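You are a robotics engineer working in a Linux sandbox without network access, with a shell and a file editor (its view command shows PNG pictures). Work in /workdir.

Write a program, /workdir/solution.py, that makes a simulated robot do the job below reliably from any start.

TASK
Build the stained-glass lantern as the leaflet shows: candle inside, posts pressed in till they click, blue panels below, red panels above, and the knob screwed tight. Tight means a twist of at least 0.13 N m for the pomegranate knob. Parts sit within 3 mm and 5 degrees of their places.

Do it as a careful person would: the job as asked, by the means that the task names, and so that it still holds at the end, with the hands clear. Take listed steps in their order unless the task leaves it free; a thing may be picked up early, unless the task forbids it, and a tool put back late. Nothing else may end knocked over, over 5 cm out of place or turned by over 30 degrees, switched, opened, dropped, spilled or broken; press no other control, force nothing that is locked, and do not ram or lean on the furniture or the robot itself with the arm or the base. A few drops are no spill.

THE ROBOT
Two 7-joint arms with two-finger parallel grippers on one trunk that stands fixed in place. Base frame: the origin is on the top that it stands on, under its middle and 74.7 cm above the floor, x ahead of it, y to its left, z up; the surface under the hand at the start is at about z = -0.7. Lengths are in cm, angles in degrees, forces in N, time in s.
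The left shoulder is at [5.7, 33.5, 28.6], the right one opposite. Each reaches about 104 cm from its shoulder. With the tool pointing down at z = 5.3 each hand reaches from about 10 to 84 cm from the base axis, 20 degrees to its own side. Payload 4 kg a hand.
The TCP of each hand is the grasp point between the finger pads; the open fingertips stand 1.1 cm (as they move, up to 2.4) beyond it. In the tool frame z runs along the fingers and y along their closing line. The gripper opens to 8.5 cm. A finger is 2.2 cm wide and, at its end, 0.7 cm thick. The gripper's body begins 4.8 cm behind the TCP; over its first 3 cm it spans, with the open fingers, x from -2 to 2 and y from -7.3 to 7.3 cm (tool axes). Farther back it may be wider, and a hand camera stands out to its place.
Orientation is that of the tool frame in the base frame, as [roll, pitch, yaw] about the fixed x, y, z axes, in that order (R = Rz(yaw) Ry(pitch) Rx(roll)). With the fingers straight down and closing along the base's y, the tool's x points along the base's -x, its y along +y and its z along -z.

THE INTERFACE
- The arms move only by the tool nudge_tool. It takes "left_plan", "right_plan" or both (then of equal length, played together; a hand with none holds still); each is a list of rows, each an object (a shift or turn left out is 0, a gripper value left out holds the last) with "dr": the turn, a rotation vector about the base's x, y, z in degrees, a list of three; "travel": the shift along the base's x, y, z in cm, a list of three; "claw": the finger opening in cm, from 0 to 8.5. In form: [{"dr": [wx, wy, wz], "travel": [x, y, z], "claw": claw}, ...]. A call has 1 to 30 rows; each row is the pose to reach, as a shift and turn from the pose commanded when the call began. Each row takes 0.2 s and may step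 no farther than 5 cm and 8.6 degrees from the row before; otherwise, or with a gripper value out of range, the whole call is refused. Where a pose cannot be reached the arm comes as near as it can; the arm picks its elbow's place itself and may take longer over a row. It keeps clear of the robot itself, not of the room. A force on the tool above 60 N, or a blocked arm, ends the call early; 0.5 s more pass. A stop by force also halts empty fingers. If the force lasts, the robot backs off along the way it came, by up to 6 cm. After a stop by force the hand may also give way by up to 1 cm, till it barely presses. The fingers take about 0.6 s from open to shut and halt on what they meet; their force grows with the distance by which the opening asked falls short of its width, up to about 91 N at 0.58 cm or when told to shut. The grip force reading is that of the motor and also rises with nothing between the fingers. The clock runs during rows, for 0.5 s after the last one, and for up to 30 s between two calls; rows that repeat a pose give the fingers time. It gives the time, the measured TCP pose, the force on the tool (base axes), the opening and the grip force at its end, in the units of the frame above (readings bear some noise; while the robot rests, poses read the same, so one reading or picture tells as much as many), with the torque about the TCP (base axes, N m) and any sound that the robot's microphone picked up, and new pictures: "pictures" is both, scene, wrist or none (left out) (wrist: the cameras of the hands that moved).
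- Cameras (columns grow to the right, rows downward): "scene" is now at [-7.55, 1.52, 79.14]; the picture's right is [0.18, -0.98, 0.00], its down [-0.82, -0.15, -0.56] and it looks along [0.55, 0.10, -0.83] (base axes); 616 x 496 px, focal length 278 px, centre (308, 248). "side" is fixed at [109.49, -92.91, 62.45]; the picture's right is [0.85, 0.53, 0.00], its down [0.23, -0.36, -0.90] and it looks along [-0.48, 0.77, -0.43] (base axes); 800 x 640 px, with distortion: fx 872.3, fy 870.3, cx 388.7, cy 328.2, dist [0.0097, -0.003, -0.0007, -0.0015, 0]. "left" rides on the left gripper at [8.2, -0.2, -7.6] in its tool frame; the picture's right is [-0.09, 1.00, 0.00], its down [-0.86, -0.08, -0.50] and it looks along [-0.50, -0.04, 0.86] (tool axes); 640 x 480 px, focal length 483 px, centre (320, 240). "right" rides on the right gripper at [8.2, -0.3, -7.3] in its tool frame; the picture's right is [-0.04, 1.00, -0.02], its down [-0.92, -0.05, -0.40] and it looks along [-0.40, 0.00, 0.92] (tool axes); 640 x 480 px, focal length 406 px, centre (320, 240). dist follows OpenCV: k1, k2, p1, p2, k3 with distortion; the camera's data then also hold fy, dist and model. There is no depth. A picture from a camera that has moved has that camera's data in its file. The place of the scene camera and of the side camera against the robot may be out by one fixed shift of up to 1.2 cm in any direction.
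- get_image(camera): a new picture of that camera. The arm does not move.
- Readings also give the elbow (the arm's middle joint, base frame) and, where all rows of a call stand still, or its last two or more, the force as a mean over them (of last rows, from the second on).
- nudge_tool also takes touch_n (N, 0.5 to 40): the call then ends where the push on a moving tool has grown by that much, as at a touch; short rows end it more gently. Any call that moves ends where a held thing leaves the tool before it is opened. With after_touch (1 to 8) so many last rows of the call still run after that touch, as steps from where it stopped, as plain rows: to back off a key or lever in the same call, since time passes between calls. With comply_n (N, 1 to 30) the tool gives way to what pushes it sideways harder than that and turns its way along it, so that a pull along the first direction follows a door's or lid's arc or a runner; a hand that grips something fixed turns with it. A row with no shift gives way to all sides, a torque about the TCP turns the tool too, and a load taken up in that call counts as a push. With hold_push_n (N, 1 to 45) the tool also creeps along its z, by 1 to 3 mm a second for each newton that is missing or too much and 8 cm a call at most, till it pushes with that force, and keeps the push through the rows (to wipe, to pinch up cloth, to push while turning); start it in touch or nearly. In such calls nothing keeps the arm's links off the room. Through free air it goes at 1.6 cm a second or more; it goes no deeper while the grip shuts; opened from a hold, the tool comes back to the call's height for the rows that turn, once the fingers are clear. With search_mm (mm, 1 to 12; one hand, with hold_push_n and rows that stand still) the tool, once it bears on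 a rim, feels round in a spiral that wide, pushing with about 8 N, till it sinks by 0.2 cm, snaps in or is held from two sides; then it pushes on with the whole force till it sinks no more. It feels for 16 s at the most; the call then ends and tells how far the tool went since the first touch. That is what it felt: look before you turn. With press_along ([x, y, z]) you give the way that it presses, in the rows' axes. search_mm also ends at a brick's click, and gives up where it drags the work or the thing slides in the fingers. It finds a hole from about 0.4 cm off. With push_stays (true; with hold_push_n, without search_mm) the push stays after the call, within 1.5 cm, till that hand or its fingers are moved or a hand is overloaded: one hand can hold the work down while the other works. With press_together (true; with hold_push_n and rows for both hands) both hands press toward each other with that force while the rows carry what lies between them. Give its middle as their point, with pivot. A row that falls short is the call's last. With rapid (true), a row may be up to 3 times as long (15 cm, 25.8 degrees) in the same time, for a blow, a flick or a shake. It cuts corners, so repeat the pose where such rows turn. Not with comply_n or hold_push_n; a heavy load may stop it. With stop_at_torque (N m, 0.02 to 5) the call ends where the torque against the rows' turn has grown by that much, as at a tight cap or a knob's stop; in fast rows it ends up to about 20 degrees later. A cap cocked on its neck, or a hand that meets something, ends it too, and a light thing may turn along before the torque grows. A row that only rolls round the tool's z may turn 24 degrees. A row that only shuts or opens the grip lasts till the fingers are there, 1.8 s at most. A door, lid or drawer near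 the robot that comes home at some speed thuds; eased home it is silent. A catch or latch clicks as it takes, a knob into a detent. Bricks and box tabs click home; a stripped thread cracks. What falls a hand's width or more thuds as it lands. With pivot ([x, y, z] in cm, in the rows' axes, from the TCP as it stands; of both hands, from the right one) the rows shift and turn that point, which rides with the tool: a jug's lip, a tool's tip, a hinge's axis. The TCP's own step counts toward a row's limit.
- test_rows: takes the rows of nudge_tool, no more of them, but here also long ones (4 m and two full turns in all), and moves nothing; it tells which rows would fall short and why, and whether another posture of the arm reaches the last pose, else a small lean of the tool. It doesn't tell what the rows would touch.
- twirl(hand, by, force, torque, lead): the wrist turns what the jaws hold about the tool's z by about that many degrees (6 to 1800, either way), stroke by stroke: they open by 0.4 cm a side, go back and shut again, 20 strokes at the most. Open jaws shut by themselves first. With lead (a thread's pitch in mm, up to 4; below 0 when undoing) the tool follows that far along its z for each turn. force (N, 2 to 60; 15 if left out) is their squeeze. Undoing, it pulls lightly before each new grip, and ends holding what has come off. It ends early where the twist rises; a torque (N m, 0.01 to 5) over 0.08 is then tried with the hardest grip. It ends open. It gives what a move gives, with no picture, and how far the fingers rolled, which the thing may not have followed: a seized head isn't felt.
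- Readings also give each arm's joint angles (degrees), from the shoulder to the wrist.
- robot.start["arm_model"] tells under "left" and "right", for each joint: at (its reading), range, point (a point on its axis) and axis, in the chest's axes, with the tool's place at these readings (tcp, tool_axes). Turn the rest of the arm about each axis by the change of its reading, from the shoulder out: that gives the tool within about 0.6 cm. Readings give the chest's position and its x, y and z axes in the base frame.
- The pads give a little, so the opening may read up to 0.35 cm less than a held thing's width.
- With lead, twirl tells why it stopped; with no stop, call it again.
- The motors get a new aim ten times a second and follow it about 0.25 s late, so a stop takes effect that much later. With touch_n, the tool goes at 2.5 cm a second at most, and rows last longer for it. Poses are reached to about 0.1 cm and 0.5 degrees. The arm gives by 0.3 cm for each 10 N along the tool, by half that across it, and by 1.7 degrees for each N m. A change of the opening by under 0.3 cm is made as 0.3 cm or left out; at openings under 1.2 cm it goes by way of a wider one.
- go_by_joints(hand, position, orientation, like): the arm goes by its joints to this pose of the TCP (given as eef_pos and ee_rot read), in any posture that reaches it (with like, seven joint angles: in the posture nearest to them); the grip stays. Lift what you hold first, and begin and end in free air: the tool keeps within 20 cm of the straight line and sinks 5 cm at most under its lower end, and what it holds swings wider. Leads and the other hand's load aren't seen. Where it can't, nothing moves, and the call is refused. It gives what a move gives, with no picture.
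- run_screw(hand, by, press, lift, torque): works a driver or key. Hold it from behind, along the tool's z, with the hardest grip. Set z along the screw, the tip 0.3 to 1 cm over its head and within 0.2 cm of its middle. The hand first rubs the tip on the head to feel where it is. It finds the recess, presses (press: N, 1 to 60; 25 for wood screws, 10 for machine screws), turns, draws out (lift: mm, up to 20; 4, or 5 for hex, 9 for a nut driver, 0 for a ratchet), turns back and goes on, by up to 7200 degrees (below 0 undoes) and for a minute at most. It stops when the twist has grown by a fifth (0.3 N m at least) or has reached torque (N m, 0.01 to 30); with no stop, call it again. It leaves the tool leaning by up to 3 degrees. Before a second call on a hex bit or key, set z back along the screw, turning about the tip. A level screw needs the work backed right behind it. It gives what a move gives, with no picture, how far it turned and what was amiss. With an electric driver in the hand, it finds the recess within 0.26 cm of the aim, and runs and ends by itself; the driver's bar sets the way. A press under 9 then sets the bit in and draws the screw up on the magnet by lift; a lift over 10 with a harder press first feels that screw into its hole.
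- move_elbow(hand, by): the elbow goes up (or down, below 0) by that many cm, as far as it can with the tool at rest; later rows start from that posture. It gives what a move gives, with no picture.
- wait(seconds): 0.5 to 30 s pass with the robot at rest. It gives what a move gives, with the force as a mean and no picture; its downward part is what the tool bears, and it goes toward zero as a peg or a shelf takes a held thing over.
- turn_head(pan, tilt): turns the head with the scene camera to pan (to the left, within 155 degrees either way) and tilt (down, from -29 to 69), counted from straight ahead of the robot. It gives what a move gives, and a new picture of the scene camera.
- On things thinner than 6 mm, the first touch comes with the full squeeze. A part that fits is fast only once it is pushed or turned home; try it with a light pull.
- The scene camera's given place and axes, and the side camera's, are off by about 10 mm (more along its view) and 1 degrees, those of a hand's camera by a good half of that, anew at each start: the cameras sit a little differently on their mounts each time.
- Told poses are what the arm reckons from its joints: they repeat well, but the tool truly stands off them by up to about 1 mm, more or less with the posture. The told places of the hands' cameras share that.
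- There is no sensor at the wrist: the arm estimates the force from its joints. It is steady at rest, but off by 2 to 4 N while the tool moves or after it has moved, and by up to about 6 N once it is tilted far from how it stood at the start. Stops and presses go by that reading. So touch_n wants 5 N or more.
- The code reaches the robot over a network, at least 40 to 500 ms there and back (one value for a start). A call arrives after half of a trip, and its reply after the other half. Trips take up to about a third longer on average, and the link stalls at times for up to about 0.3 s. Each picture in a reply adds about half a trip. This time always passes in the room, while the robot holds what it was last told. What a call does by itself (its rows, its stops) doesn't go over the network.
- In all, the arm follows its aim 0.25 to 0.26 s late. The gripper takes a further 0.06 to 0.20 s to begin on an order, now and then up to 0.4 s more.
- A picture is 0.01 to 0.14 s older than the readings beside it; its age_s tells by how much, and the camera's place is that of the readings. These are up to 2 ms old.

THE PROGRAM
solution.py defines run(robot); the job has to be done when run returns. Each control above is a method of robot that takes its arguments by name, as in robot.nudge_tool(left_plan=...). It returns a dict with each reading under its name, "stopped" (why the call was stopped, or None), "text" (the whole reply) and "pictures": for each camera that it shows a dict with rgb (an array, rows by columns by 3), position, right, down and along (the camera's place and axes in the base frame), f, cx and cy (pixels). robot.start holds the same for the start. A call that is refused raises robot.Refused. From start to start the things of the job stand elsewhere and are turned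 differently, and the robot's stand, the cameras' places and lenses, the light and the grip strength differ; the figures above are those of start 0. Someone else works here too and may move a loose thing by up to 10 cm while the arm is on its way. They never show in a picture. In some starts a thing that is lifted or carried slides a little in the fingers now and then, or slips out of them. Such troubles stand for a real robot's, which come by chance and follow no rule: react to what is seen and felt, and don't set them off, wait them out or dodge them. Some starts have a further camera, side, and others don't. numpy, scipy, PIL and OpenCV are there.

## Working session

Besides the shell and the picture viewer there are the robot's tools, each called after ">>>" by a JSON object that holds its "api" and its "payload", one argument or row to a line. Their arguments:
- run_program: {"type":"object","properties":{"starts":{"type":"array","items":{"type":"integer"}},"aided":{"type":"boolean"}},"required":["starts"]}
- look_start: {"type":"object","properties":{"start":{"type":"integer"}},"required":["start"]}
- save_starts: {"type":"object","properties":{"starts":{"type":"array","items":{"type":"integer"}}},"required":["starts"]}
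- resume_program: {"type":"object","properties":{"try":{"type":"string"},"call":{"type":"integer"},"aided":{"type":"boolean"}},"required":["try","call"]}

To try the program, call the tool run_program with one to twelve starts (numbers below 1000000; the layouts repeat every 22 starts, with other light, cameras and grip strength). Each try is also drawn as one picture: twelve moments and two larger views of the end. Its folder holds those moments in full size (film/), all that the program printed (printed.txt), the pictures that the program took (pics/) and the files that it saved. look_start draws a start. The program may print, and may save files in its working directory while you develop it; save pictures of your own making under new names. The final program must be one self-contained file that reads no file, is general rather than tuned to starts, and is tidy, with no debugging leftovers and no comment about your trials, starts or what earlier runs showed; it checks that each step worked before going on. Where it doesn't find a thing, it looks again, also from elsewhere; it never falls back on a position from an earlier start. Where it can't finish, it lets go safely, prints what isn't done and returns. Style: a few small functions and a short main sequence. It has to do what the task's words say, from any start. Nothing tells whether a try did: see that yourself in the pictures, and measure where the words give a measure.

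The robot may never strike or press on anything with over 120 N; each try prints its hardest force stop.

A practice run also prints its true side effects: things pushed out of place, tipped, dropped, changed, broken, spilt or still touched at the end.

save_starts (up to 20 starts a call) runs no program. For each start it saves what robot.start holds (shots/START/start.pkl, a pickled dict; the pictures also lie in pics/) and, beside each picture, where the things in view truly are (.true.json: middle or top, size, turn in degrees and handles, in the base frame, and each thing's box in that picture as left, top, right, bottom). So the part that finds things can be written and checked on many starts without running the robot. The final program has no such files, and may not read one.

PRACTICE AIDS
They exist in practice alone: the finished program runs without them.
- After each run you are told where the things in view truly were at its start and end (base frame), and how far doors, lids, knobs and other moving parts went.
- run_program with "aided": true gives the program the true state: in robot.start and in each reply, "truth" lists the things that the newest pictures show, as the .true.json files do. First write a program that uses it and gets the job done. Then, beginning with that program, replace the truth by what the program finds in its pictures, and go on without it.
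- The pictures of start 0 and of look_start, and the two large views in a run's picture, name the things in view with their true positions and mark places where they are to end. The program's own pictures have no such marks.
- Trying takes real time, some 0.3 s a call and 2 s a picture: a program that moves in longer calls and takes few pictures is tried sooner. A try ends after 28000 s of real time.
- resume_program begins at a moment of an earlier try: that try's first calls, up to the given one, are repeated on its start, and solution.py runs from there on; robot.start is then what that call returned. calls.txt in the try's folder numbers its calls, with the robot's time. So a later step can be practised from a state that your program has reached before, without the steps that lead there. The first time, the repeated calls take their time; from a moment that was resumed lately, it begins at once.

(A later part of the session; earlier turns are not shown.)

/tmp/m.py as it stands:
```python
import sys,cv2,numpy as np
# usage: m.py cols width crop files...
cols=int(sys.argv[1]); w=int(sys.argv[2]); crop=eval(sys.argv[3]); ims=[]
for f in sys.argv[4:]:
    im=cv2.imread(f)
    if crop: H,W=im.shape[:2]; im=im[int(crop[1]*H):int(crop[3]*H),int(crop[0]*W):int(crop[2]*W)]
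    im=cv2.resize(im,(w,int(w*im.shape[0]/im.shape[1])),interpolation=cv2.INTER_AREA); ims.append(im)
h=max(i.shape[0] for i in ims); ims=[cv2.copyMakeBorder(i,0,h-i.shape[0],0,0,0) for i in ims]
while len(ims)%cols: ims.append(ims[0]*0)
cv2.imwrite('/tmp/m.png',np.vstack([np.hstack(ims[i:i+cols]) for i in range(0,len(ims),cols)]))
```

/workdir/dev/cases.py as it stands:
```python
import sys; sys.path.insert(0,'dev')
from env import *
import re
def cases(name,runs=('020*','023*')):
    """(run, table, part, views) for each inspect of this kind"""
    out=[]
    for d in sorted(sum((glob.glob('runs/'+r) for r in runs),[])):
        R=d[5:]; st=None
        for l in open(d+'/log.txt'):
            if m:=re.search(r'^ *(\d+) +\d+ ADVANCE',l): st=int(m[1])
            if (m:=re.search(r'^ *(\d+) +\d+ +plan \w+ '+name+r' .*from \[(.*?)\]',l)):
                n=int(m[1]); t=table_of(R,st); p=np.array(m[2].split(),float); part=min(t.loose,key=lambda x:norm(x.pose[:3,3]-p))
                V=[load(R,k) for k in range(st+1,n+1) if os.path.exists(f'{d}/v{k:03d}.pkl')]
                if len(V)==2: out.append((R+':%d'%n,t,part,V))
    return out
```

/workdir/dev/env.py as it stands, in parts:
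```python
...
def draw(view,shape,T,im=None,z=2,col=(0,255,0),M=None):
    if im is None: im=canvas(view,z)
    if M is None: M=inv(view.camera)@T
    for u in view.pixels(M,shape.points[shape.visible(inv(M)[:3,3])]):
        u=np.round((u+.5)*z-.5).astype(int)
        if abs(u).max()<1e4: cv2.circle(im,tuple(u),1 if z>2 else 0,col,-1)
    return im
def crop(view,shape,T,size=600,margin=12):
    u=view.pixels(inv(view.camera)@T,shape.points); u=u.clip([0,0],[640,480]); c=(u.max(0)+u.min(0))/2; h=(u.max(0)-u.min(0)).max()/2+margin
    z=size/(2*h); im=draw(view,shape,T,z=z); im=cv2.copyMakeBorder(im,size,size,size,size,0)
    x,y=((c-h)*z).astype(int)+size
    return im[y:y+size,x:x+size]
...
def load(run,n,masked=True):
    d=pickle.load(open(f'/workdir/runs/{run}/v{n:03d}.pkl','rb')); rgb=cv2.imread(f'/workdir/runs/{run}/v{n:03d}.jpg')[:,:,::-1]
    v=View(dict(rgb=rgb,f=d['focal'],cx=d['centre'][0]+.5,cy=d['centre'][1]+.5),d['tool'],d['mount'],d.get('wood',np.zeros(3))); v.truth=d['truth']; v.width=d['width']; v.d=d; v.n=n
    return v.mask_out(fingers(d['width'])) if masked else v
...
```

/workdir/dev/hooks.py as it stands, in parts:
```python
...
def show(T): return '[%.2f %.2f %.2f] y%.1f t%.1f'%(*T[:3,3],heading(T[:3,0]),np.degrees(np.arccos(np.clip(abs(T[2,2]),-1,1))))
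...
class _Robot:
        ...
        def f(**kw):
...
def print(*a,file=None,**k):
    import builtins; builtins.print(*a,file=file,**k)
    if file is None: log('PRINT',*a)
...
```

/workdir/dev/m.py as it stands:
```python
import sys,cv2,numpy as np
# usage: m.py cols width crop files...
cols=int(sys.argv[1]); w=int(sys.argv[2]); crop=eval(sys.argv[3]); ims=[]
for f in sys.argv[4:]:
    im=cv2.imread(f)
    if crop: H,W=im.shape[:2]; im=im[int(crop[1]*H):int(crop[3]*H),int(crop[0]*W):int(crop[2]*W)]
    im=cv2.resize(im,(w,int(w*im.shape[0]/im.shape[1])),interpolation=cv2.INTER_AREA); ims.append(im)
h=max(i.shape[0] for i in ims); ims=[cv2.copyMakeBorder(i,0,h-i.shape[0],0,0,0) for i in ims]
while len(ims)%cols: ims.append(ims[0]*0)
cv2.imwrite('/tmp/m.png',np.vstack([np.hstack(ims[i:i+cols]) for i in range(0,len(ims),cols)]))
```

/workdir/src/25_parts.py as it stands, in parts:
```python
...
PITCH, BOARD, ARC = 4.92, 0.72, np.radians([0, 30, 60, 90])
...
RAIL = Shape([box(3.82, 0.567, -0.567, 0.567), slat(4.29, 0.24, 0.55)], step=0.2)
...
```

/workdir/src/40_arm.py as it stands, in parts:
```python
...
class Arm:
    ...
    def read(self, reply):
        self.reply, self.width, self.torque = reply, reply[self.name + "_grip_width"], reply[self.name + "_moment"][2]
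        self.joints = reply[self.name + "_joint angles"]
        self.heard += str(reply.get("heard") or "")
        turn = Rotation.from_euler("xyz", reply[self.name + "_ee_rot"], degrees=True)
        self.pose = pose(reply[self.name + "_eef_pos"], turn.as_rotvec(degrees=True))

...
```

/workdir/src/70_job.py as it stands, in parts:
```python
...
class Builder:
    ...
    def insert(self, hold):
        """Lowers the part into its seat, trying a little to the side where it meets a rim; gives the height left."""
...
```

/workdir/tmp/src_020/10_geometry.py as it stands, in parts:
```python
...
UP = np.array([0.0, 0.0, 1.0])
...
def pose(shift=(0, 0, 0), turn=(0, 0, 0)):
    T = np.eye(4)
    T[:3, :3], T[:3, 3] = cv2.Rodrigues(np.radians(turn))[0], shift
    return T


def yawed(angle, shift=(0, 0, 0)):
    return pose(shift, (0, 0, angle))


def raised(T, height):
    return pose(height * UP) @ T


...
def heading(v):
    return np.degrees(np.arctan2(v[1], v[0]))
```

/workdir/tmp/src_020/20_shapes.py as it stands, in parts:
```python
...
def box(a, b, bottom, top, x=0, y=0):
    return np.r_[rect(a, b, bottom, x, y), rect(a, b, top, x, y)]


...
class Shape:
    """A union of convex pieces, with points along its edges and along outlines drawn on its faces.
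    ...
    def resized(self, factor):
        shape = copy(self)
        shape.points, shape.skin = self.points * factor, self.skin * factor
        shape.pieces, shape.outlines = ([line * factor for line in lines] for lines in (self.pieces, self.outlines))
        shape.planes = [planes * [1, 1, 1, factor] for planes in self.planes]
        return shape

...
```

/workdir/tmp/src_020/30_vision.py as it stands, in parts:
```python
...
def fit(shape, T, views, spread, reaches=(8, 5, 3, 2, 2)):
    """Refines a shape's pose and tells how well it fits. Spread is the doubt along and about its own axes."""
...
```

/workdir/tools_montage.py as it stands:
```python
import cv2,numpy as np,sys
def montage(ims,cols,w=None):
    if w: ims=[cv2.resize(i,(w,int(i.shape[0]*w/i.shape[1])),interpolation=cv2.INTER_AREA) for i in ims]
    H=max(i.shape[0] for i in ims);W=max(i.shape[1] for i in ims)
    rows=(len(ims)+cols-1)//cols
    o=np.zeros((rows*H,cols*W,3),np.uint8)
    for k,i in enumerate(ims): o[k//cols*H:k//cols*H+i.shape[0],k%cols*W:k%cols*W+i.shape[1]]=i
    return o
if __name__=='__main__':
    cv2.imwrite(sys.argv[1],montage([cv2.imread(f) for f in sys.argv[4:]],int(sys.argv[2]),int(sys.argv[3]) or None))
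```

View /tmp/m.png

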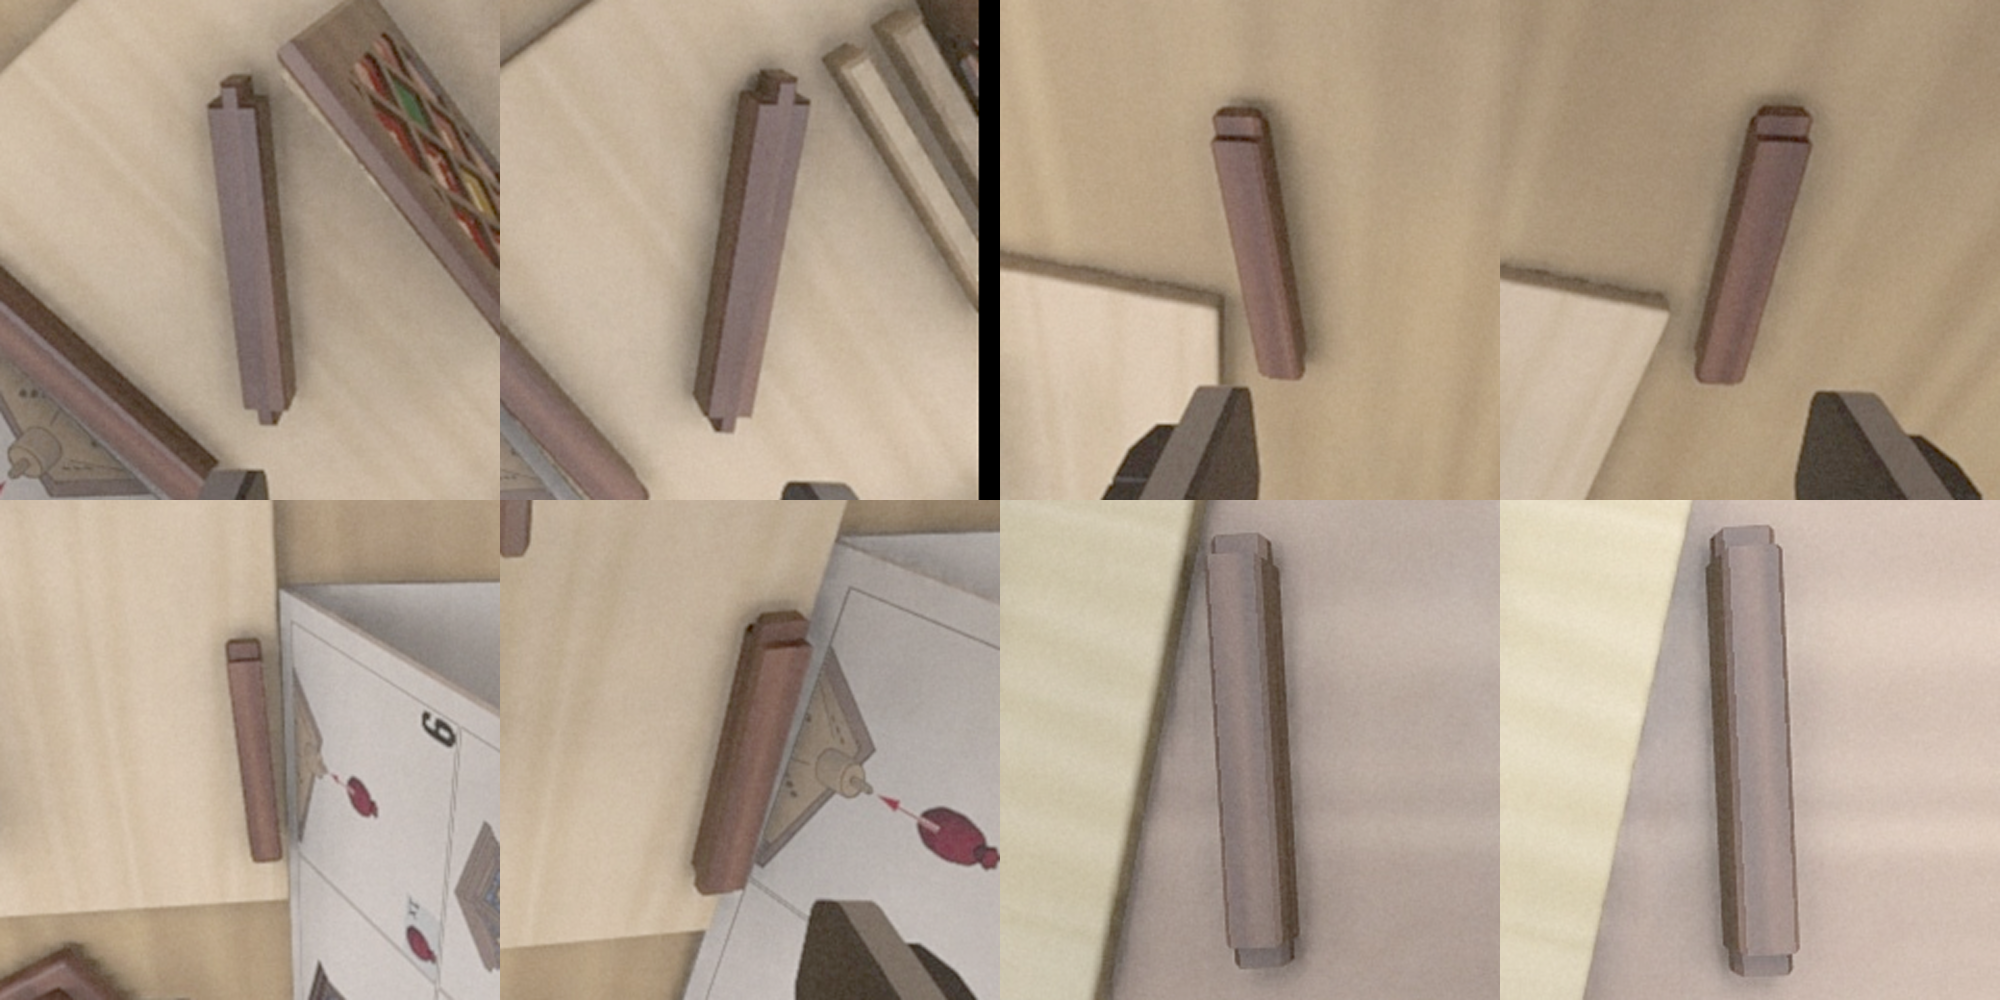

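```bash
cd /workdir && export OMP_NUM_THREADS=1 OPENBLAS_NUM_THREADS=1 && cat > tmp/b.py <<'E'
import sys; sys.path.insert(0,'dev')
from cases import *
C=[]
for R,t,part,V in cases('rail'):
    x=min(V[0].truth+V[1].truth,key=lambda x:norm(x['centre']-part.pose[:3,3]))
    if 'rail' not in x['name'] or x['tilt'] not in (0,90): continue
    T=yawed(heading(part.pose[:3,0]),part.pose[:3,3])@pose(turn=(x['tilt'],0,0)); C.append([R,t,T,V,x])
print(len(C))
def ev(S,pr=False):
    s=[];w=[]
    for c in C:
        R,t,T,V,x=c; T2,sc=max((fit(S.resized(t.size),raised(T,h),V,(.5,.5,.5,.1,5,5),(6,4,3,2)) for h in ((0,) if x['tilt']==0 else (0,.2,-.2))),key=last); s.append(sc); w.append(x['tilt']>0)
        if pr: print(R,x['tilt'],'%.2f z %.2f size %.3f'%(sc,(T2[2,3]-t.level)/t.size%BOARD,t.size),x['size'])
    s=np.array(s);w=np.array(w); return s[~w].mean().round(3),s[w].round(2)
for n,S in dict(old=RAIL,
  low=Shape([box(3.89,.567,-.46,.46),slat(4.34,.24,.56)],step=.2),
  slat=Shape([slat(3.89,.567,.567),slat(4.34,.24,.56)],step=.2),
  slat2=Shape([slat(3.86,.567,.567),slat(4.32,.24,.56)],step=.2),
  roof=Shape([np.r_[box(3.89,.567,-.45,.45),box(3.89,.14,-.567,.567)],slat(4.34,.24,.56)],step=.2),
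  roof2=Shape([np.r_[box(3.89,.567,-.45,.45),box(3.89,.3,-.567,.567)],slat(4.34,.24,.56)],step=.2),
  low2=Shape([box(3.86,.567,-.43,.43),slat(4.31,.24,.56)],step=.2),
  ).items(): print(n,ev(S))
E
python tmp/b.py
```

```text
28
old (np.float64(0.564), array([0.66, 0.66, 0.57]))
low (np.float64(0.725), array([0.44, 0.58, 0.43]))
slat (np.float64(0.771), array([0.82, 0.78, 0.8 ]))
slat2 (np.float64(0.782), array([0.82, 0.78, 0.8 ]))
roof (np.float64(0.794), array([0.45, 0.61, 0.53]))
roof2 (np.float64(0.788), array([0.46, 0.61, 0.6 ]))
low2 (np.float64(0.687), array([0.47, 0.49, 0.51]))
```

```bash
cd /workdir && export OMP_NUM_THREADS=1 OPENBLAS_NUM_THREADS=1 && python - <<'E'
s=open('tmp/b.py').read(); s=s[:s.index('for n,S in')]
s+='''
def make(q): return Shape([np.r_[box(q[0],q[1],-q[2],q[2]),box(q[0],q[6],-q[7],q[7])],slat(q[3],q[4],q[5])],step=.2)
C=[c for i,c in enumerate(C) if c[4]['tilt'] or i%3==0]
def e(q): a,b=ev(make(q)); return (a+b.mean())/2
q=np.array([3.86,.567,.437,4.32,.24,.56,.467,.567]); best=e(q); print(best)
for step in (.04,.02):
    for i in (2,6,7,1,5,0,3,4):
        for sg in (-1,1):
            moved=False
            while (s:=e(q+sg*step*np.eye(8)[i]))>best: best=s; q=q+sg*step*np.eye(8)[i]; moved=True
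            if moved: break
    print(step,q,best)
ev(make(q),True)
'''
open('tmp/b2.py','w').write(s)
E
python tmp/b2.py
```

```text
28
0.7715000000000001
0.04 [3.86  0.567 0.437 4.32  0.24  0.56  0.507 0.567] 0.7948333333333334
0.02 [3.86  0.567 0.457 4.34  0.24  0.56  0.507 0.567] 0.8013333333333333
020_start23:275 0 0.87 z 0.62 size 1.030 [9.0, 1.2, 1.2]
020_start23:318 90 0.81 z 0.54 size 1.030 [9.0, 1.2, 1.2]
020_start23:355 90 0.75 z 0.52 size 1.030 [9.0, 1.2, 1.2]
020_start30:503 0 0.59 z 0.29 size 1.025 [8.9, 1.2, 1.2]
023_start44:352 0 0.90 z 0.52 size 0.997 [8.7, 1.1, 1.1]
023_start44:419 0 0.75 z 0.48 size 0.997 [8.7, 1.1, 1.1]
023_start49:383 0 0.80 z 0.50 size 1.054 [9.2, 1.2, 1.2]
023_start49:466 0 0.89 z 0.52 size 1.054 [9.2, 1.2, 1.2]
023_start50:575 0 0.88 z 0.55 size 1.001 [8.7, 1.1, 1.1]
023_start61:502 0 0.84 z 0.58 size 1.004 [8.8, 1.1, 1.1]
023_start61:1111 90 0.80 z 0.59 size 1.004 [8.8, 1.1, 1.1]
```

```bash
cd /workdir && for s in 023_start44 023_start49 023_start50; do echo == $s; sed -n '/ADVANCE knob/,$p' runs/$s/log.txt | grep -v "true in hand" | cut -c1-260 | awk '/twirl/{n++} {print}' | grep -E "twirl|TORQUE|left \[|fit|PRINT" | cut -c1-250 | tail -12; done
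```

```text
== 023_start44
577 1177   fit sight 0.57 d[-0.02 -0.    0.  ] r[0. 0. 0.] [0.57 0.57 0.57]
579 1185    left [-0.02 -0.07  0.74] of 2.0
580 1235     l twirl {'hand': 'left', 'by': 360, 'force': 15, 'lead': 1.25, 'torque': 0.18} [46.1, 8.03, 25.26] F [-0.1, 0.5, 0.8] w 3.92 0.0 fingers rolled: 360.0 / strokes: 3
583 1290     l twirl {'hand': 'left', 'by': 360, 'force': 15, 'lead': 1.25, 'torque': 0.18} [46.01, 8.02, 25.13] F [1.2, 0.3, 0.3] w 3.92 0.1 fingers rolled: 360.0 / strokes: 3
586 1349     l twirl {'hand': 'left', 'by': 360, 'force': 15, 'lead': 1.25, 'torque': 0.18} [46.02, 8.12, 24.97] F [0.7, -0.8, 1.3] w 3.92 0.1 fingers rolled: 360.0 / strokes: 3
589 1413     l twirl {'hand': 'left', 'by': 360, 'force': 15, 'lead': 1.25, 'torque': 0.18} [46.0, 8.01, 24.84] F [-0.1, -1.2, -0.2] w 3.92 0.0 fingers rolled: 360.0 / strokes: 3
592 1477     l twirl {'hand': 'left', 'by': 360, 'force': 15, 'lead': 1.25, 'torque': 0.18} [46.19, 8.03, 24.66] F [0.7, 0.7, 0.9] w 3.92 0.0 fingers rolled: 360.0 / strokes: 3
595 1522     l twirl {'hand': 'left', 'by': 360, 'force': 15, 'lead': 1.25, 'torque': 0.18} [46.0, 8.01, 24.65] F [0.6, 0.2, 1.5] w 3.97 0.1 fingers rolled: 152.0 / strokes: 3 / stopped: the twist at the wrist rose to the torque asked for
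615 1586   TORQUE 0.30
621 1592   fit check_seat 0.53 d[-0.05 -0.03  0.26] r[ 0.2 -0.5  0. ] 
622 1594 PRINT The lantern is built.
622 1594 PRINT calls 622 wall 1594
== 023_start49
717 1767     r twirl {'hand': 'right', 'by': 360, 'force': 15, 'lead': 1.25, 'torque': 0.18} [55.89, -8.0, 27.47] F [-1.2, 1.1, -1.6] w 4.21 0.1 fingers rolled: 360.0 / strokes: 4
720 1831     r twirl {'hand': 'right', 'by': 360, 'force': 15, 'lead': 1.25, 'torque': 0.18} [55.93, -8.01, 27.27] F [-2.8, 0.7, -0.5] w 4.21 0.2 fingers rolled: 360.0 / strokes: 4
723 1895     r twirl {'hand': 'right', 'by': 360, 'force': 15, 'lead': 1.25, 'torque': 0.18} [56.01, -8.03, 27.12] F [-3.2, 1.0, 0.6] w 4.21 0.0 fingers rolled: 360.0 / strokes: 4
726 1959     r twirl {'hand': 'right', 'by': 360, 'force': 15, 'lead': 1.25, 'torque': 0.18} [56.08, -7.96, 27.11] F [-0.3, -0.2, -0.4] w 4.21 0.0 fingers rolled: 360.0 / strokes: 4
729 2021     r twirl {'hand': 'right', 'by': 360, 'force': 15, 'lead': 1.25, 'torque': 0.18} [56.0, -7.86, 26.94] F [-2.6, -0.2, 0.4] w 4.21 0.2 fingers rolled: 360.0 / strokes: 4
732 2081     r twirl {'hand': 'right', 'by': 360, 'force': 15, 'lead': 1.25, 'torque': 0.18} [55.99, -7.91, 26.83] F [-1.0, 0.7, -0.8] w 4.21 0.0 fingers rolled: 360.0 / strokes: 4
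735 2138     r twirl {'hand': 'right', 'by': 360, 'force': 15, 'lead': 1.25, 'torque': 0.18} [56.0, -8.05, 26.68] F [-2.0, -0.6, 0.2] w 4.21 0.0 fingers rolled: 360.0 / strokes: 4
738 2160     r twirl {'hand': 'right', 'by': 360, 'force': 15, 'lead': 1.25, 'torque': 0.18} [55.9, -7.93, 26.61] F [-1.7, -0.3, -1.1] w 4.21 0.0 fingers rolled: 11.0 / strokes: 2 / stopped: the twist at the wrist rose to the torque asked for
750 2190   TORQUE 0.54
756 2196   fit check_seat 0.54 d[-0.02 -0.01  0.26] r[ 0.1 -0.4 -0. ] 
757 2199 PRINT The lantern is built.
757 2199 PRINT calls 757 wall 2199
== 023_start50
800 2118     r twirl {'hand': 'right', 'by': 360, 'force': 15, 'lead': 1.25, 'torque': 0.18} [56.08, -10.66, 24.67] F [-0.1, -0.7, 1.1] w 3.91 0.1 fingers rolled: 360.0 / strokes: 3
803 2171     r twirl {'hand': 'right', 'by': 360, 'force': 15, 'lead': 1.25, 'torque': 0.18} [56.23, -10.68, 24.57] F [-0.8, 0.8, 1.3] w 3.91 0.0 fingers rolled: 360.0 / strokes: 3
806 2221     r twirl {'hand': 'right', 'by': 360, 'force': 15, 'lead': 1.25, 'torque': 0.18} [56.1, -10.59, 24.53] F [-0.8, -2.0, 1.7] w 3.91 0.1 fingers rolled: 360.0 / strokes: 3
809 2278     r twirl {'hand': 'right', 'by': 360, 'force': 15, 'lead': 1.25, 'torque': 0.18} [56.2, -10.65, 24.42] F [-0.3, -1.3, 1.6] w 3.91 0.0 fingers rolled: 193.0 / strokes: 4 / stopped: the twist at the wrist rose to the torque asked for
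822 2315   TORQUE 0.04
823 2343     r twirl {'hand': 'right', 'by': 360, 'force': 15, 'lead': 1.25, 'torque': 0.18} [56.07, -10.51, 24.34] F [1.8, -0.6, 0.0] w 3.91 0.1 fingers rolled: 1.0 / strokes: 2 / stopped: the twist at the wrist rose to the torque asked for
836 2384   TORQUE 0.14
837 2413     r twirl {'hand': 'right', 'by': 360, 'force': 15, 'lead': 1.25, 'torque': 0.18} [56.22, -10.61, 24.23] F [0.3, -0.2, 1.2] w 3.91 0.0 fingers rolled: 2.0 / strokes: 2 / stopped: the twist at the wrist rose to the torque asked for
849 2450   TORQUE 0.20
855 2458   fit check_seat 0.52 d[-0.06 -0.01  0.27] r[-0.1 -0.5  0. ] 
856 2461 PRINT The lantern is built.
856 2461 PRINT calls 856 wall 2461
```

```bash
cd /workdir && export OMP_NUM_THREADS=1 && cat > tmp/k.py <<'E'
import sys; sys.path.insert(0,'dev')
from env import *
for R in ('023_start44','023_start49','023_start50'):
    fs=sorted(glob.glob(f'runs/{R}/v*.pkl'),key=lambda f:int(f.split('/v')[-1][:-4])); d=pickle.load(open(fs[-1],'rb'))
    s=pickle.load(open(sorted(glob.glob(f'runs/{R}/s[0-9]*.pkl'))[-1],'rb'))
    print(R,s['level'],s['size'])
    for x in d['truth']:
        if any(k in x['name'] for k in ('knob','roof','base','frame')): print('  ',{k:v for k,v in x.items() if k!='box'}, 'bottom %.2f'%((x['centre'][2]-x['size'][2]/2-s['level'])/s['size']))
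E
python tmp/k.py
```

```text
023_start44 -0.6115661458291829 0.9972200518171324
   {'name': 'lantern base', 'centre': [46.0, 8.0, 0.7], 'size': [14.7, 14.7, 2.8], 'yaw': 3.0, 'tilt': 0, 'foot_top_z': [-0.7, 2.1]} bottom -0.09
   {'name': 'top frame', 'centre': [46.0, 8.0, 17.1], 'size': [12.2, 12.2, 1.2], 'yaw': -87.0, 'tilt': 0, 'foot_top_z': [16.5, 17.7]} bottom 17.16
   {'name': 'lantern roof', 'centre': [46.0, 8.0, 20.1], 'size': [9.6, 9.6, 6.1], 'yaw': 92.0, 'tilt': 0, 'foot_top_z': [17.0, 23.1]} bottom 17.71
023_start49 0.01909888249261412 1.0544375455892183
   {'name': 'lantern base', 'centre': [56.0, -7.9, 1.4], 'size': [15.5, 15.5, 3.0], 'yaw': 176.0, 'tilt': 0, 'foot_top_z': [-0.1, 2.9]} bottom -0.11
   {'name': 'top frame', 'centre': [56.0, -7.9, 18.8], 'size': [13.0, 13.0, 1.3], 'yaw': 175.0, 'tilt': 0, 'foot_top_z': [18.1, 19.4]} bottom 17.19
   {'name': 'lantern roof', 'centre': [56.0, -7.9, 21.9], 'size': [10.2, 10.2, 6.5], 'yaw': -6.0, 'tilt': 0, 'foot_top_z': [18.6, 25.1]} bottom 17.67
023_start50 -0.7329916404650335 1.0009389245203368
   {'name': 'lantern base', 'centre': [56.3, -10.6, 0.6], 'size': [14.7, 14.7, 2.8], 'yaw': -120.0, 'tilt': 0, 'foot_top_z': [-0.8, 2.0]} bottom -0.07
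   {'name': 'top frame', 'centre': [56.3, -10.6, 17.1], 'size': [12.3, 12.3, 1.2], 'yaw': -121.0, 'tilt': 0, 'foot_top_z': [16.5, 17.7]} bottom 17.22
   {'name': 'lantern roof', 'centre': [56.3, -10.6, 20.0], 'size': [9.6, 9.6, 6.1], 'yaw': 148.0, 'tilt': 0, 'foot_top_z': [17.0, 23.1]} bottom 17.67
```

```bash
cd /workdir && export OMP_NUM_THREADS=1 && sed -i "s/('knob','roof','base','frame')/('knob','pomeg','finial')/" tmp/k.py && python tmp/k.py; ls runs/023_start44 | grep -v -E "^[vos][0-9]"; tail -5 runs/023_start44/printed.txt; ls runs/023_start44/o6* ; python dev/m.py 2 900 None runs/023_start44/o6[12]*check*
```

```text
023_start44 -0.6115661458291829 0.9972200518171324
023_start49 0.01909888249261412 1.0544375455892183
023_start50 -0.7329916404650335 1.0009389245203368
calls.txt
film
film.png
log.txt
pics
printed.txt
solution.py
Looking again: the hand missed the candle
The lantern is built.
calls 622 wall 1594
runs/023_start44/o619_check_seat.jpg
runs/023_start44/o621_check_seat.jpg
```

View /tmp/m.png

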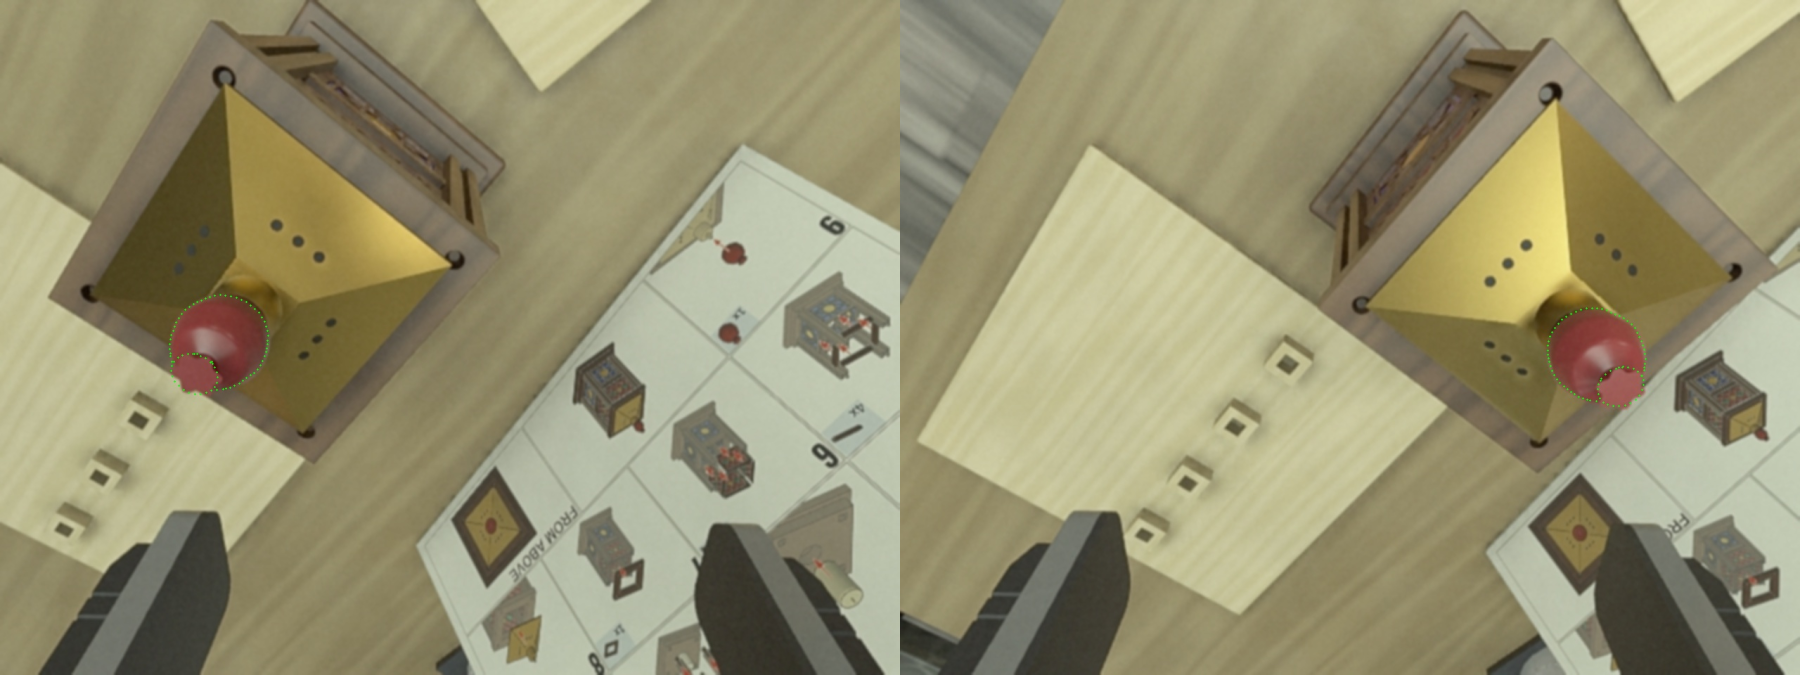

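```bash
cd /workdir && export OMP_NUM_THREADS=1 && cat > tmp/k.py <<'E'
import sys; sys.path.insert(0,'dev')
from env import *
for R in ('023_start44','023_start49','023_start50'):
    fs=sorted(glob.glob(f'runs/{R}/v*.pkl'),key=lambda f:int(f.split('/v')[-1][:-4]))
    s=pickle.load(open(sorted(glob.glob(f'runs/{R}/s[0-9]*.pkl'))[-1],'rb'))
    print(R,s['level'],s['size']); prev=None
    for f in fs:
      for x in pickle.load(open(f,'rb'))['truth']:
        if any(k in x['name'] for k in ('knob','pomeg')) and x['centre']!=prev: prev=x['centre']; print('  ',f[-7:],{k:v for k,v in x.items() if k!='box'}, 'bottom %.2f'%((x['centre'][2]-x['size'][2]/2-s['level'])/s['size']))
E
python tmp/k.py; grep -h -A6 "ADVANCE knob" runs/023*/log.txt | grep "fit inspect"
```

```text
023_start44 -0.6115661458291829 0.9972200518171324
023_start49 0.01909888249261412 1.0544375455892183
023_start50 -0.7329916404650335 1.0009389245203368
568 1162   fit inspect 0.63 d[-0.04  0.02 -0.  ] r[ 0.  -0.  -2.9] [0.63 0.63 0.63]
692 1644   fit inspect 0.58 d[-0.06  0.01 -0.02] r[0. 0. 1.] [0.58 0.58 0.58]
705 1673   fit inspect 0.56 d[-0.04  0.    0.  ] r[-0.  -0.   2.5] [0.55 0.55 0.55]
779 1867   fit inspect 0.62 d[ 0.01  0.   -0.01] r[ 0.   0.  -0.9] [0.62 0.62 0.62]
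```

```bash
cd /workdir && export OMP_NUM_THREADS=1 && python - <<'E'
import pickle,glob
n=set()
for f in glob.glob('runs/023_start44/v*.pkl'):
    n|={x['name'] for x in pickle.load(open(f,'rb'))['truth']}
print(n)
E
cat dev/m_knob.py | head -30
```

```text
{'lantern base', 'red lattice panel', 'blue lattice panel', 'lantern roof', 'top frame', 'lantern candle', 'cross rail'}
exec(open('/workdir/dev/modelfit.py').read())
r='014_start36'; t=table_of(r,616); S=t.size; t2=table_of(r,598)
L=lambda *ns:[load(r,n) for n in ns]
roof=[x for x in t2.loose if x.kind.name=='roof'][0].pose; seat=t.base@t.built[-1].pose
p=dict(a=4.8,z1=.9,b=1.2,z2=3.4,r=1.1,z3=4.55,s=.25,z4=6.0)
make=lambda a,z1,b,z2,r,z3,s,z4:([np.r_[box(a,a,.65,z1),rect(b,b,z2)],lathe((r,3.2),(r,z3)),lathe((s,4.4),(s,z4),n=12)],[])
v=L(627,629)
for x in v: x.mask_out(fingers(x.width)+[apply(x.d['held'][1],1.1*q) for q in KNOB.pieces])
inst=[dict(T=roof,views=L(600,602),spread=(.5,.5,.03,1,1,5),s=S),dict(T=seat,views=L(616)+v,spread=(.5,.5,.5,1,1,5),s=S)]
p,sh=modelfit(make,p,list(p),inst,reaches=(6,4,3,2,2),step=.15); print([show(I['F']) for I in inst],t.level,[x for x in v[0].truth if 'roof' in x['name'] or 'frame' in x['name']])
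ims=[crop(inst[0]['views'][1],sh,inst[0]['F'],400),crop(v[0],sh,inst[1]['F'],400)]
p=dict(r0=.95,r1=1.2,r2=1.33,r3=1.25,r4=1.0,z4=2.25,z5=2.8,rs=.62,z6=3.25)
make=lambda r0,r1,r2,r3,r4,z4,z5,rs,z6:([lathe((r0,0),(r1,.5),(r2,1.2),(r3,1.9),(r4,z4),(.38,z5)),lathe((.36,z5-.05),(rs,z6),n=12)],[])
K=seat@pose(4.55*S*UP)
inst=[dict(T=t.loose[0].pose,views=L(618,620),spread=(.5,.5,.02,0,0,0),s=S)]+[dict(T=raised(K,h),views=L(n),spread=(.1,.1,.5,0,0,0),s=S) for n,h in ((634,.9),(642,.4))]
v=load(r,629); inst.append(dict(T=v.tool@v.d['held'][1],views=[v],spread=(.05,.05,.05,0,0,0),s=S))
p,sh=modelfit(make,p,[k for k in p if k not in ("z4","z5")],inst,reaches=(6,4,3,2),step=.15,prior=.1); print([show(I['F']) for I in inst])
ims+=[crop(v,sh,I['F'],400) for I in inst[::2]+inst[3:] for v in I['views'][:2]]
cv2.imwrite('/tmp/m.png',montage(ims,3))
```

```bash
cd /workdir && export OMP_NUM_THREADS=1 && cat > tmp/k.py <<'E'
import sys; sys.path.insert(0,'dev')
from cases import *
ims=[]
for n in ('knob','roof'):
  for R,t,part,V in cases(n):
    T,s=fit(part.kind.shape,part.pose,V,(.5,.5,.5,.1,.1,5)); print(R,n,'%.2f'%s,(T[2,3]-t.level)/t.size-BOARD)
    ims.append(crop(V[0],part.kind.shape,T,450))
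cv2.imwrite('/tmp/m.png',montage(ims[:8],4))
E
python tmp/k.py; ls runs/023_start44/film runs/023_start44/pics | head -30
```

```text
020_start23:524 knob 0.63 0.016940693140953256
020_start23:584 knob 0.63 -0.0067186208754813626
020_start23:641 knob 0.63 -0.012081689457455358
020_start23:697 knob 0.61 0.04012799854921678
020_start23:753 knob 0.62 -0.004324730467177962
020_start30:686 knob 0.57 -0.7968915069898234
020_start30:698 knob 0.57 0.014404715926587097
020_start30:827 knob 0.45 0.6306002513941635
020_start30:842 knob 0.45 1.286103622937034
020_start30:854 knob 0.44 1.3225141606167872
020_start30:866 knob 0.46 1.3384202966749486
020_start30:878 knob 0.44 1.3439960650785234
020_start30:890 knob 0.46 1.3824626969015286
020_start30:902 knob 0.44 1.372693287676871
020_start30:914 knob 0.41 1.3690270130694053
020_start30:926 knob 0.45 1.3508108744433491
020_start30:938 knob 0.45 1.3265346745673467
020_start30:950 knob 0.47 1.3002981232720028
020_start30:962 knob 0.46 1.36756525153485
020_start30:974 knob 0.46 1.3567790086043832
020_start30:986 knob 0.44 1.3889261672894706
020_start30:998 knob 0.46 1.3720355301734648
020_start30:1010 knob 0.46 1.2999979331557074
020_start30:1022 knob 0.44 1.3746915574973875
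020_start30:1034 knob 0.43 1.3274433416718183
020_start30:1046 knob 0.45 1.3396786706072283
020_start30:1058 knob 0.45 1.384920191360455
020_start30:1070 knob 0.38 1.4294840068589443
020_start30:1082 knob 0.47 1.3634019060146516
020_start30:1094 knob 0.44 1.3500902089862052
020_start30:1106 knob 0.44 1.4066106689144966
020_start30:1118 knob 0.24 0.5378084227791529
020_start30:1130 knob 0.45 1.3660343642188166
020_start30:1142 knob 0.45 1.4267144968606085
020_start30:1154 knob 0.44 1.34991659141254
020_start30:1166 knob 0.45 1.3529011896719856
020_start30:1178 knob 0.45 1.29748049468375
020_start30:1190 knob 0.43 1.2984899904920837
020_start30:1202 knob 0.45 1.3487967395033122
023_start44:568 knob 0.63 0.0032804927530257766
023_start49:692 knob 0.61 -0.08674242631770113
023_start49:705 knob 0.55 0.02202250577751641
023_start50:779 knob 0.60 -0.7328469626639498
020_start23:501 roof 0.65 0.181057390774907
020_start30:665 roof 0.68 0.14034396206825916
023_start44:547 roof 0.69 0.029483801555152178
023_start49:671 roof 0.81 0.14937666763711444
023_start50:755 roof 0.82 0.11504494812238142
runs/023_start44/film:
00_0s.png
01_38s.png
02_79s.png
03_126s.png
04_215s.png
05_329s.png
06_414s.png
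07_577s.png
08_804s.png
09_1049s.png
10_1171s.png
11_1344s.png

runs/023_start44/pics:
000_left.json
000_left.png
000_right.json
000_right.png
000_scene.json
000_scene.png
000_side.json
000_side.png
010_left.json
010_left.png
013_left.json
013_left.png
015_left.json
015_left.png
017_left.json
```

View /tmp/m.png

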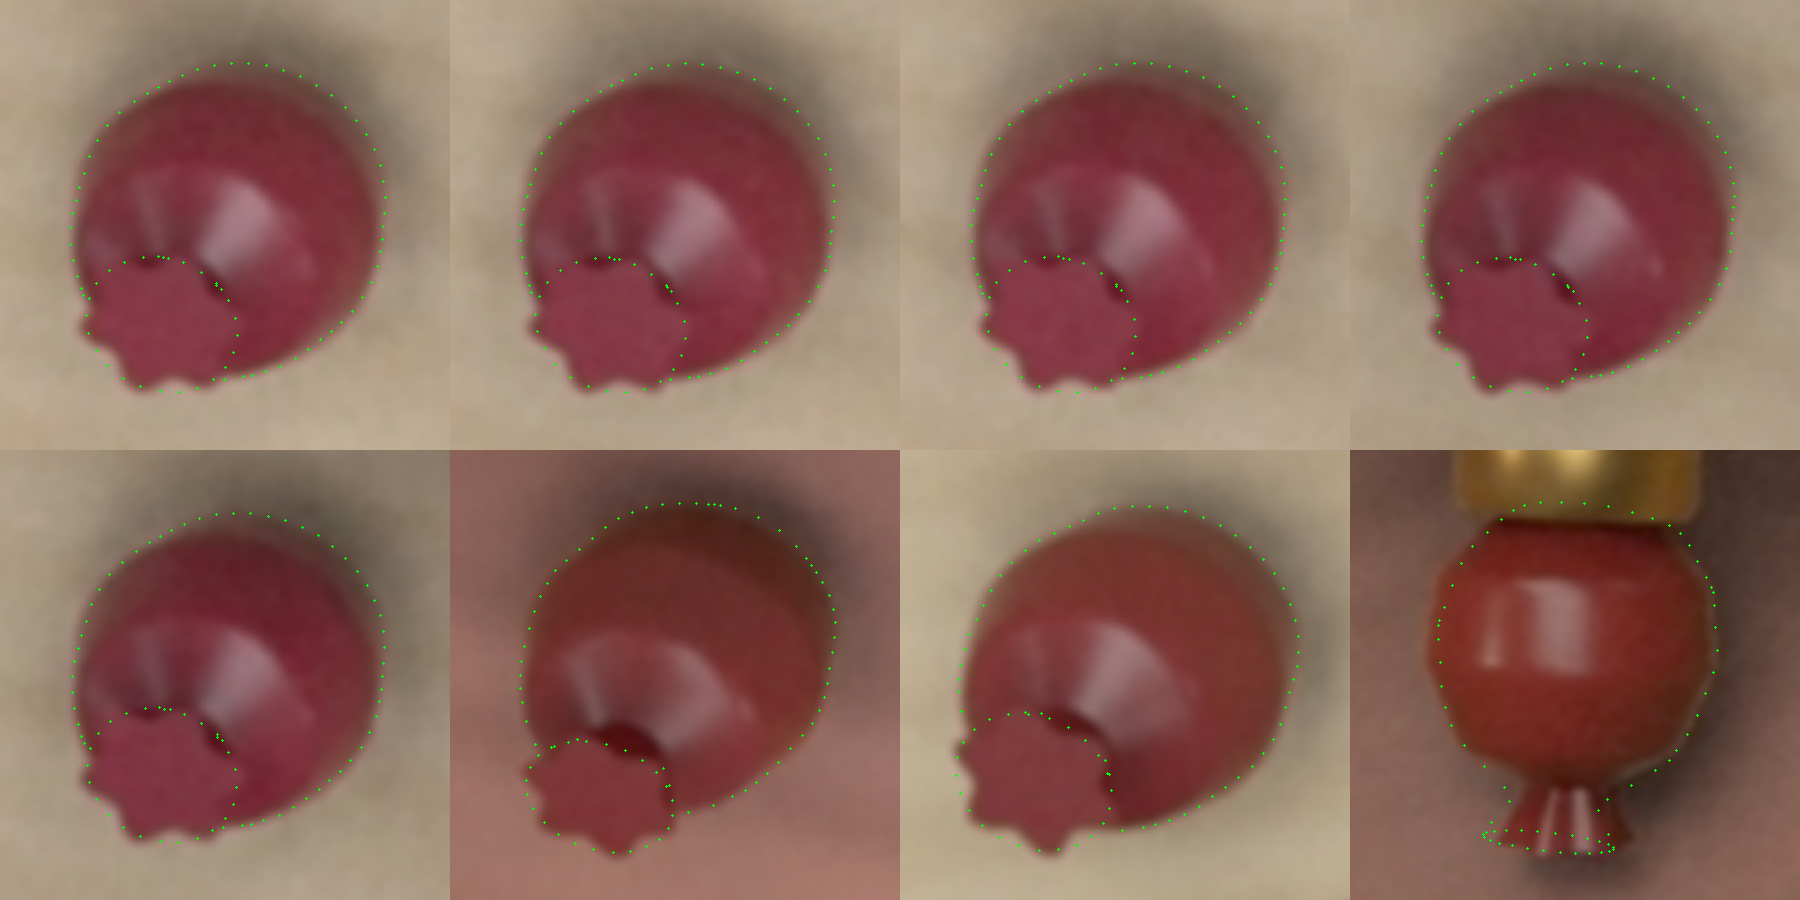

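```bash
cd /workdir && export OMP_NUM_THREADS=1 && cat > tmp/k.py <<'E'
import sys; sys.path.insert(0,'dev')
from cases import *
ims=[]
for R,t,part,V in cases('knob',('020_start30',))[3:9:2]:
    T,s=fit(part.kind.shape,part.pose,V,(.5,.5,.5,10,10,1),(12,8,5,3,2,2)); print(R,'%.2f'%s,show(T))
    roof=t.kinds['roof']
    F,s2=max((fit(roof.shape,T@pose(turn=(b,0,0))@pose(turn=(0,c,0))@yawed(a,-4.9*t.size*UP),V,(.5,.5,.5,5,5,10),(20,12,8,5,3,2,2)) for a in range(0,90,10) for b in (-5,0,5) for c in (-5,0,5)),key=last)
    T,s=fit(part.kind.shape,F@pose(4.9*t.size*UP),V,(.01,.01,.5,.01,.01,1),(12,8,5,3,2,2))
    print(s2,s,show(F),(inv(F)@T)[:3,3]/t.size)
    for v in V: ims.append(draw(v,part.kind.shape,T,draw(v,roof.shape,F,z=3),z=3,col=(255,255,0)))
cv2.imwrite('/tmp/m.png',ims[0])
E
python tmp/k.py
```

```text
020_start30:842 0.48 [37.96 -15.98 1.58] yaw 150.0 tilt 97.3
0.29085119074111976 0.29629997121266166 [41.76 -18.21 4.30] yaw 150.2 tilt 113.6 [ 0.    -0.002  5.179]
020_start30:866 0.48 [37.96 -15.91 1.70] yaw -29.6 tilt 100.6
0.35397003742566024 0.2782543499525269 [41.79 -18.09 4.36] yaw -28.5 tilt 113.3 [0.    0.003 5.165]
020_start30:890 0.48 [38.00 -15.99 1.74] yaw -29.4 tilt 100.8
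0.3532021493187648 0.23644696314116798 [41.83 -18.10 4.44] yaw -27.9 tilt 113.7 [-0.001  0.001  5.078]
```

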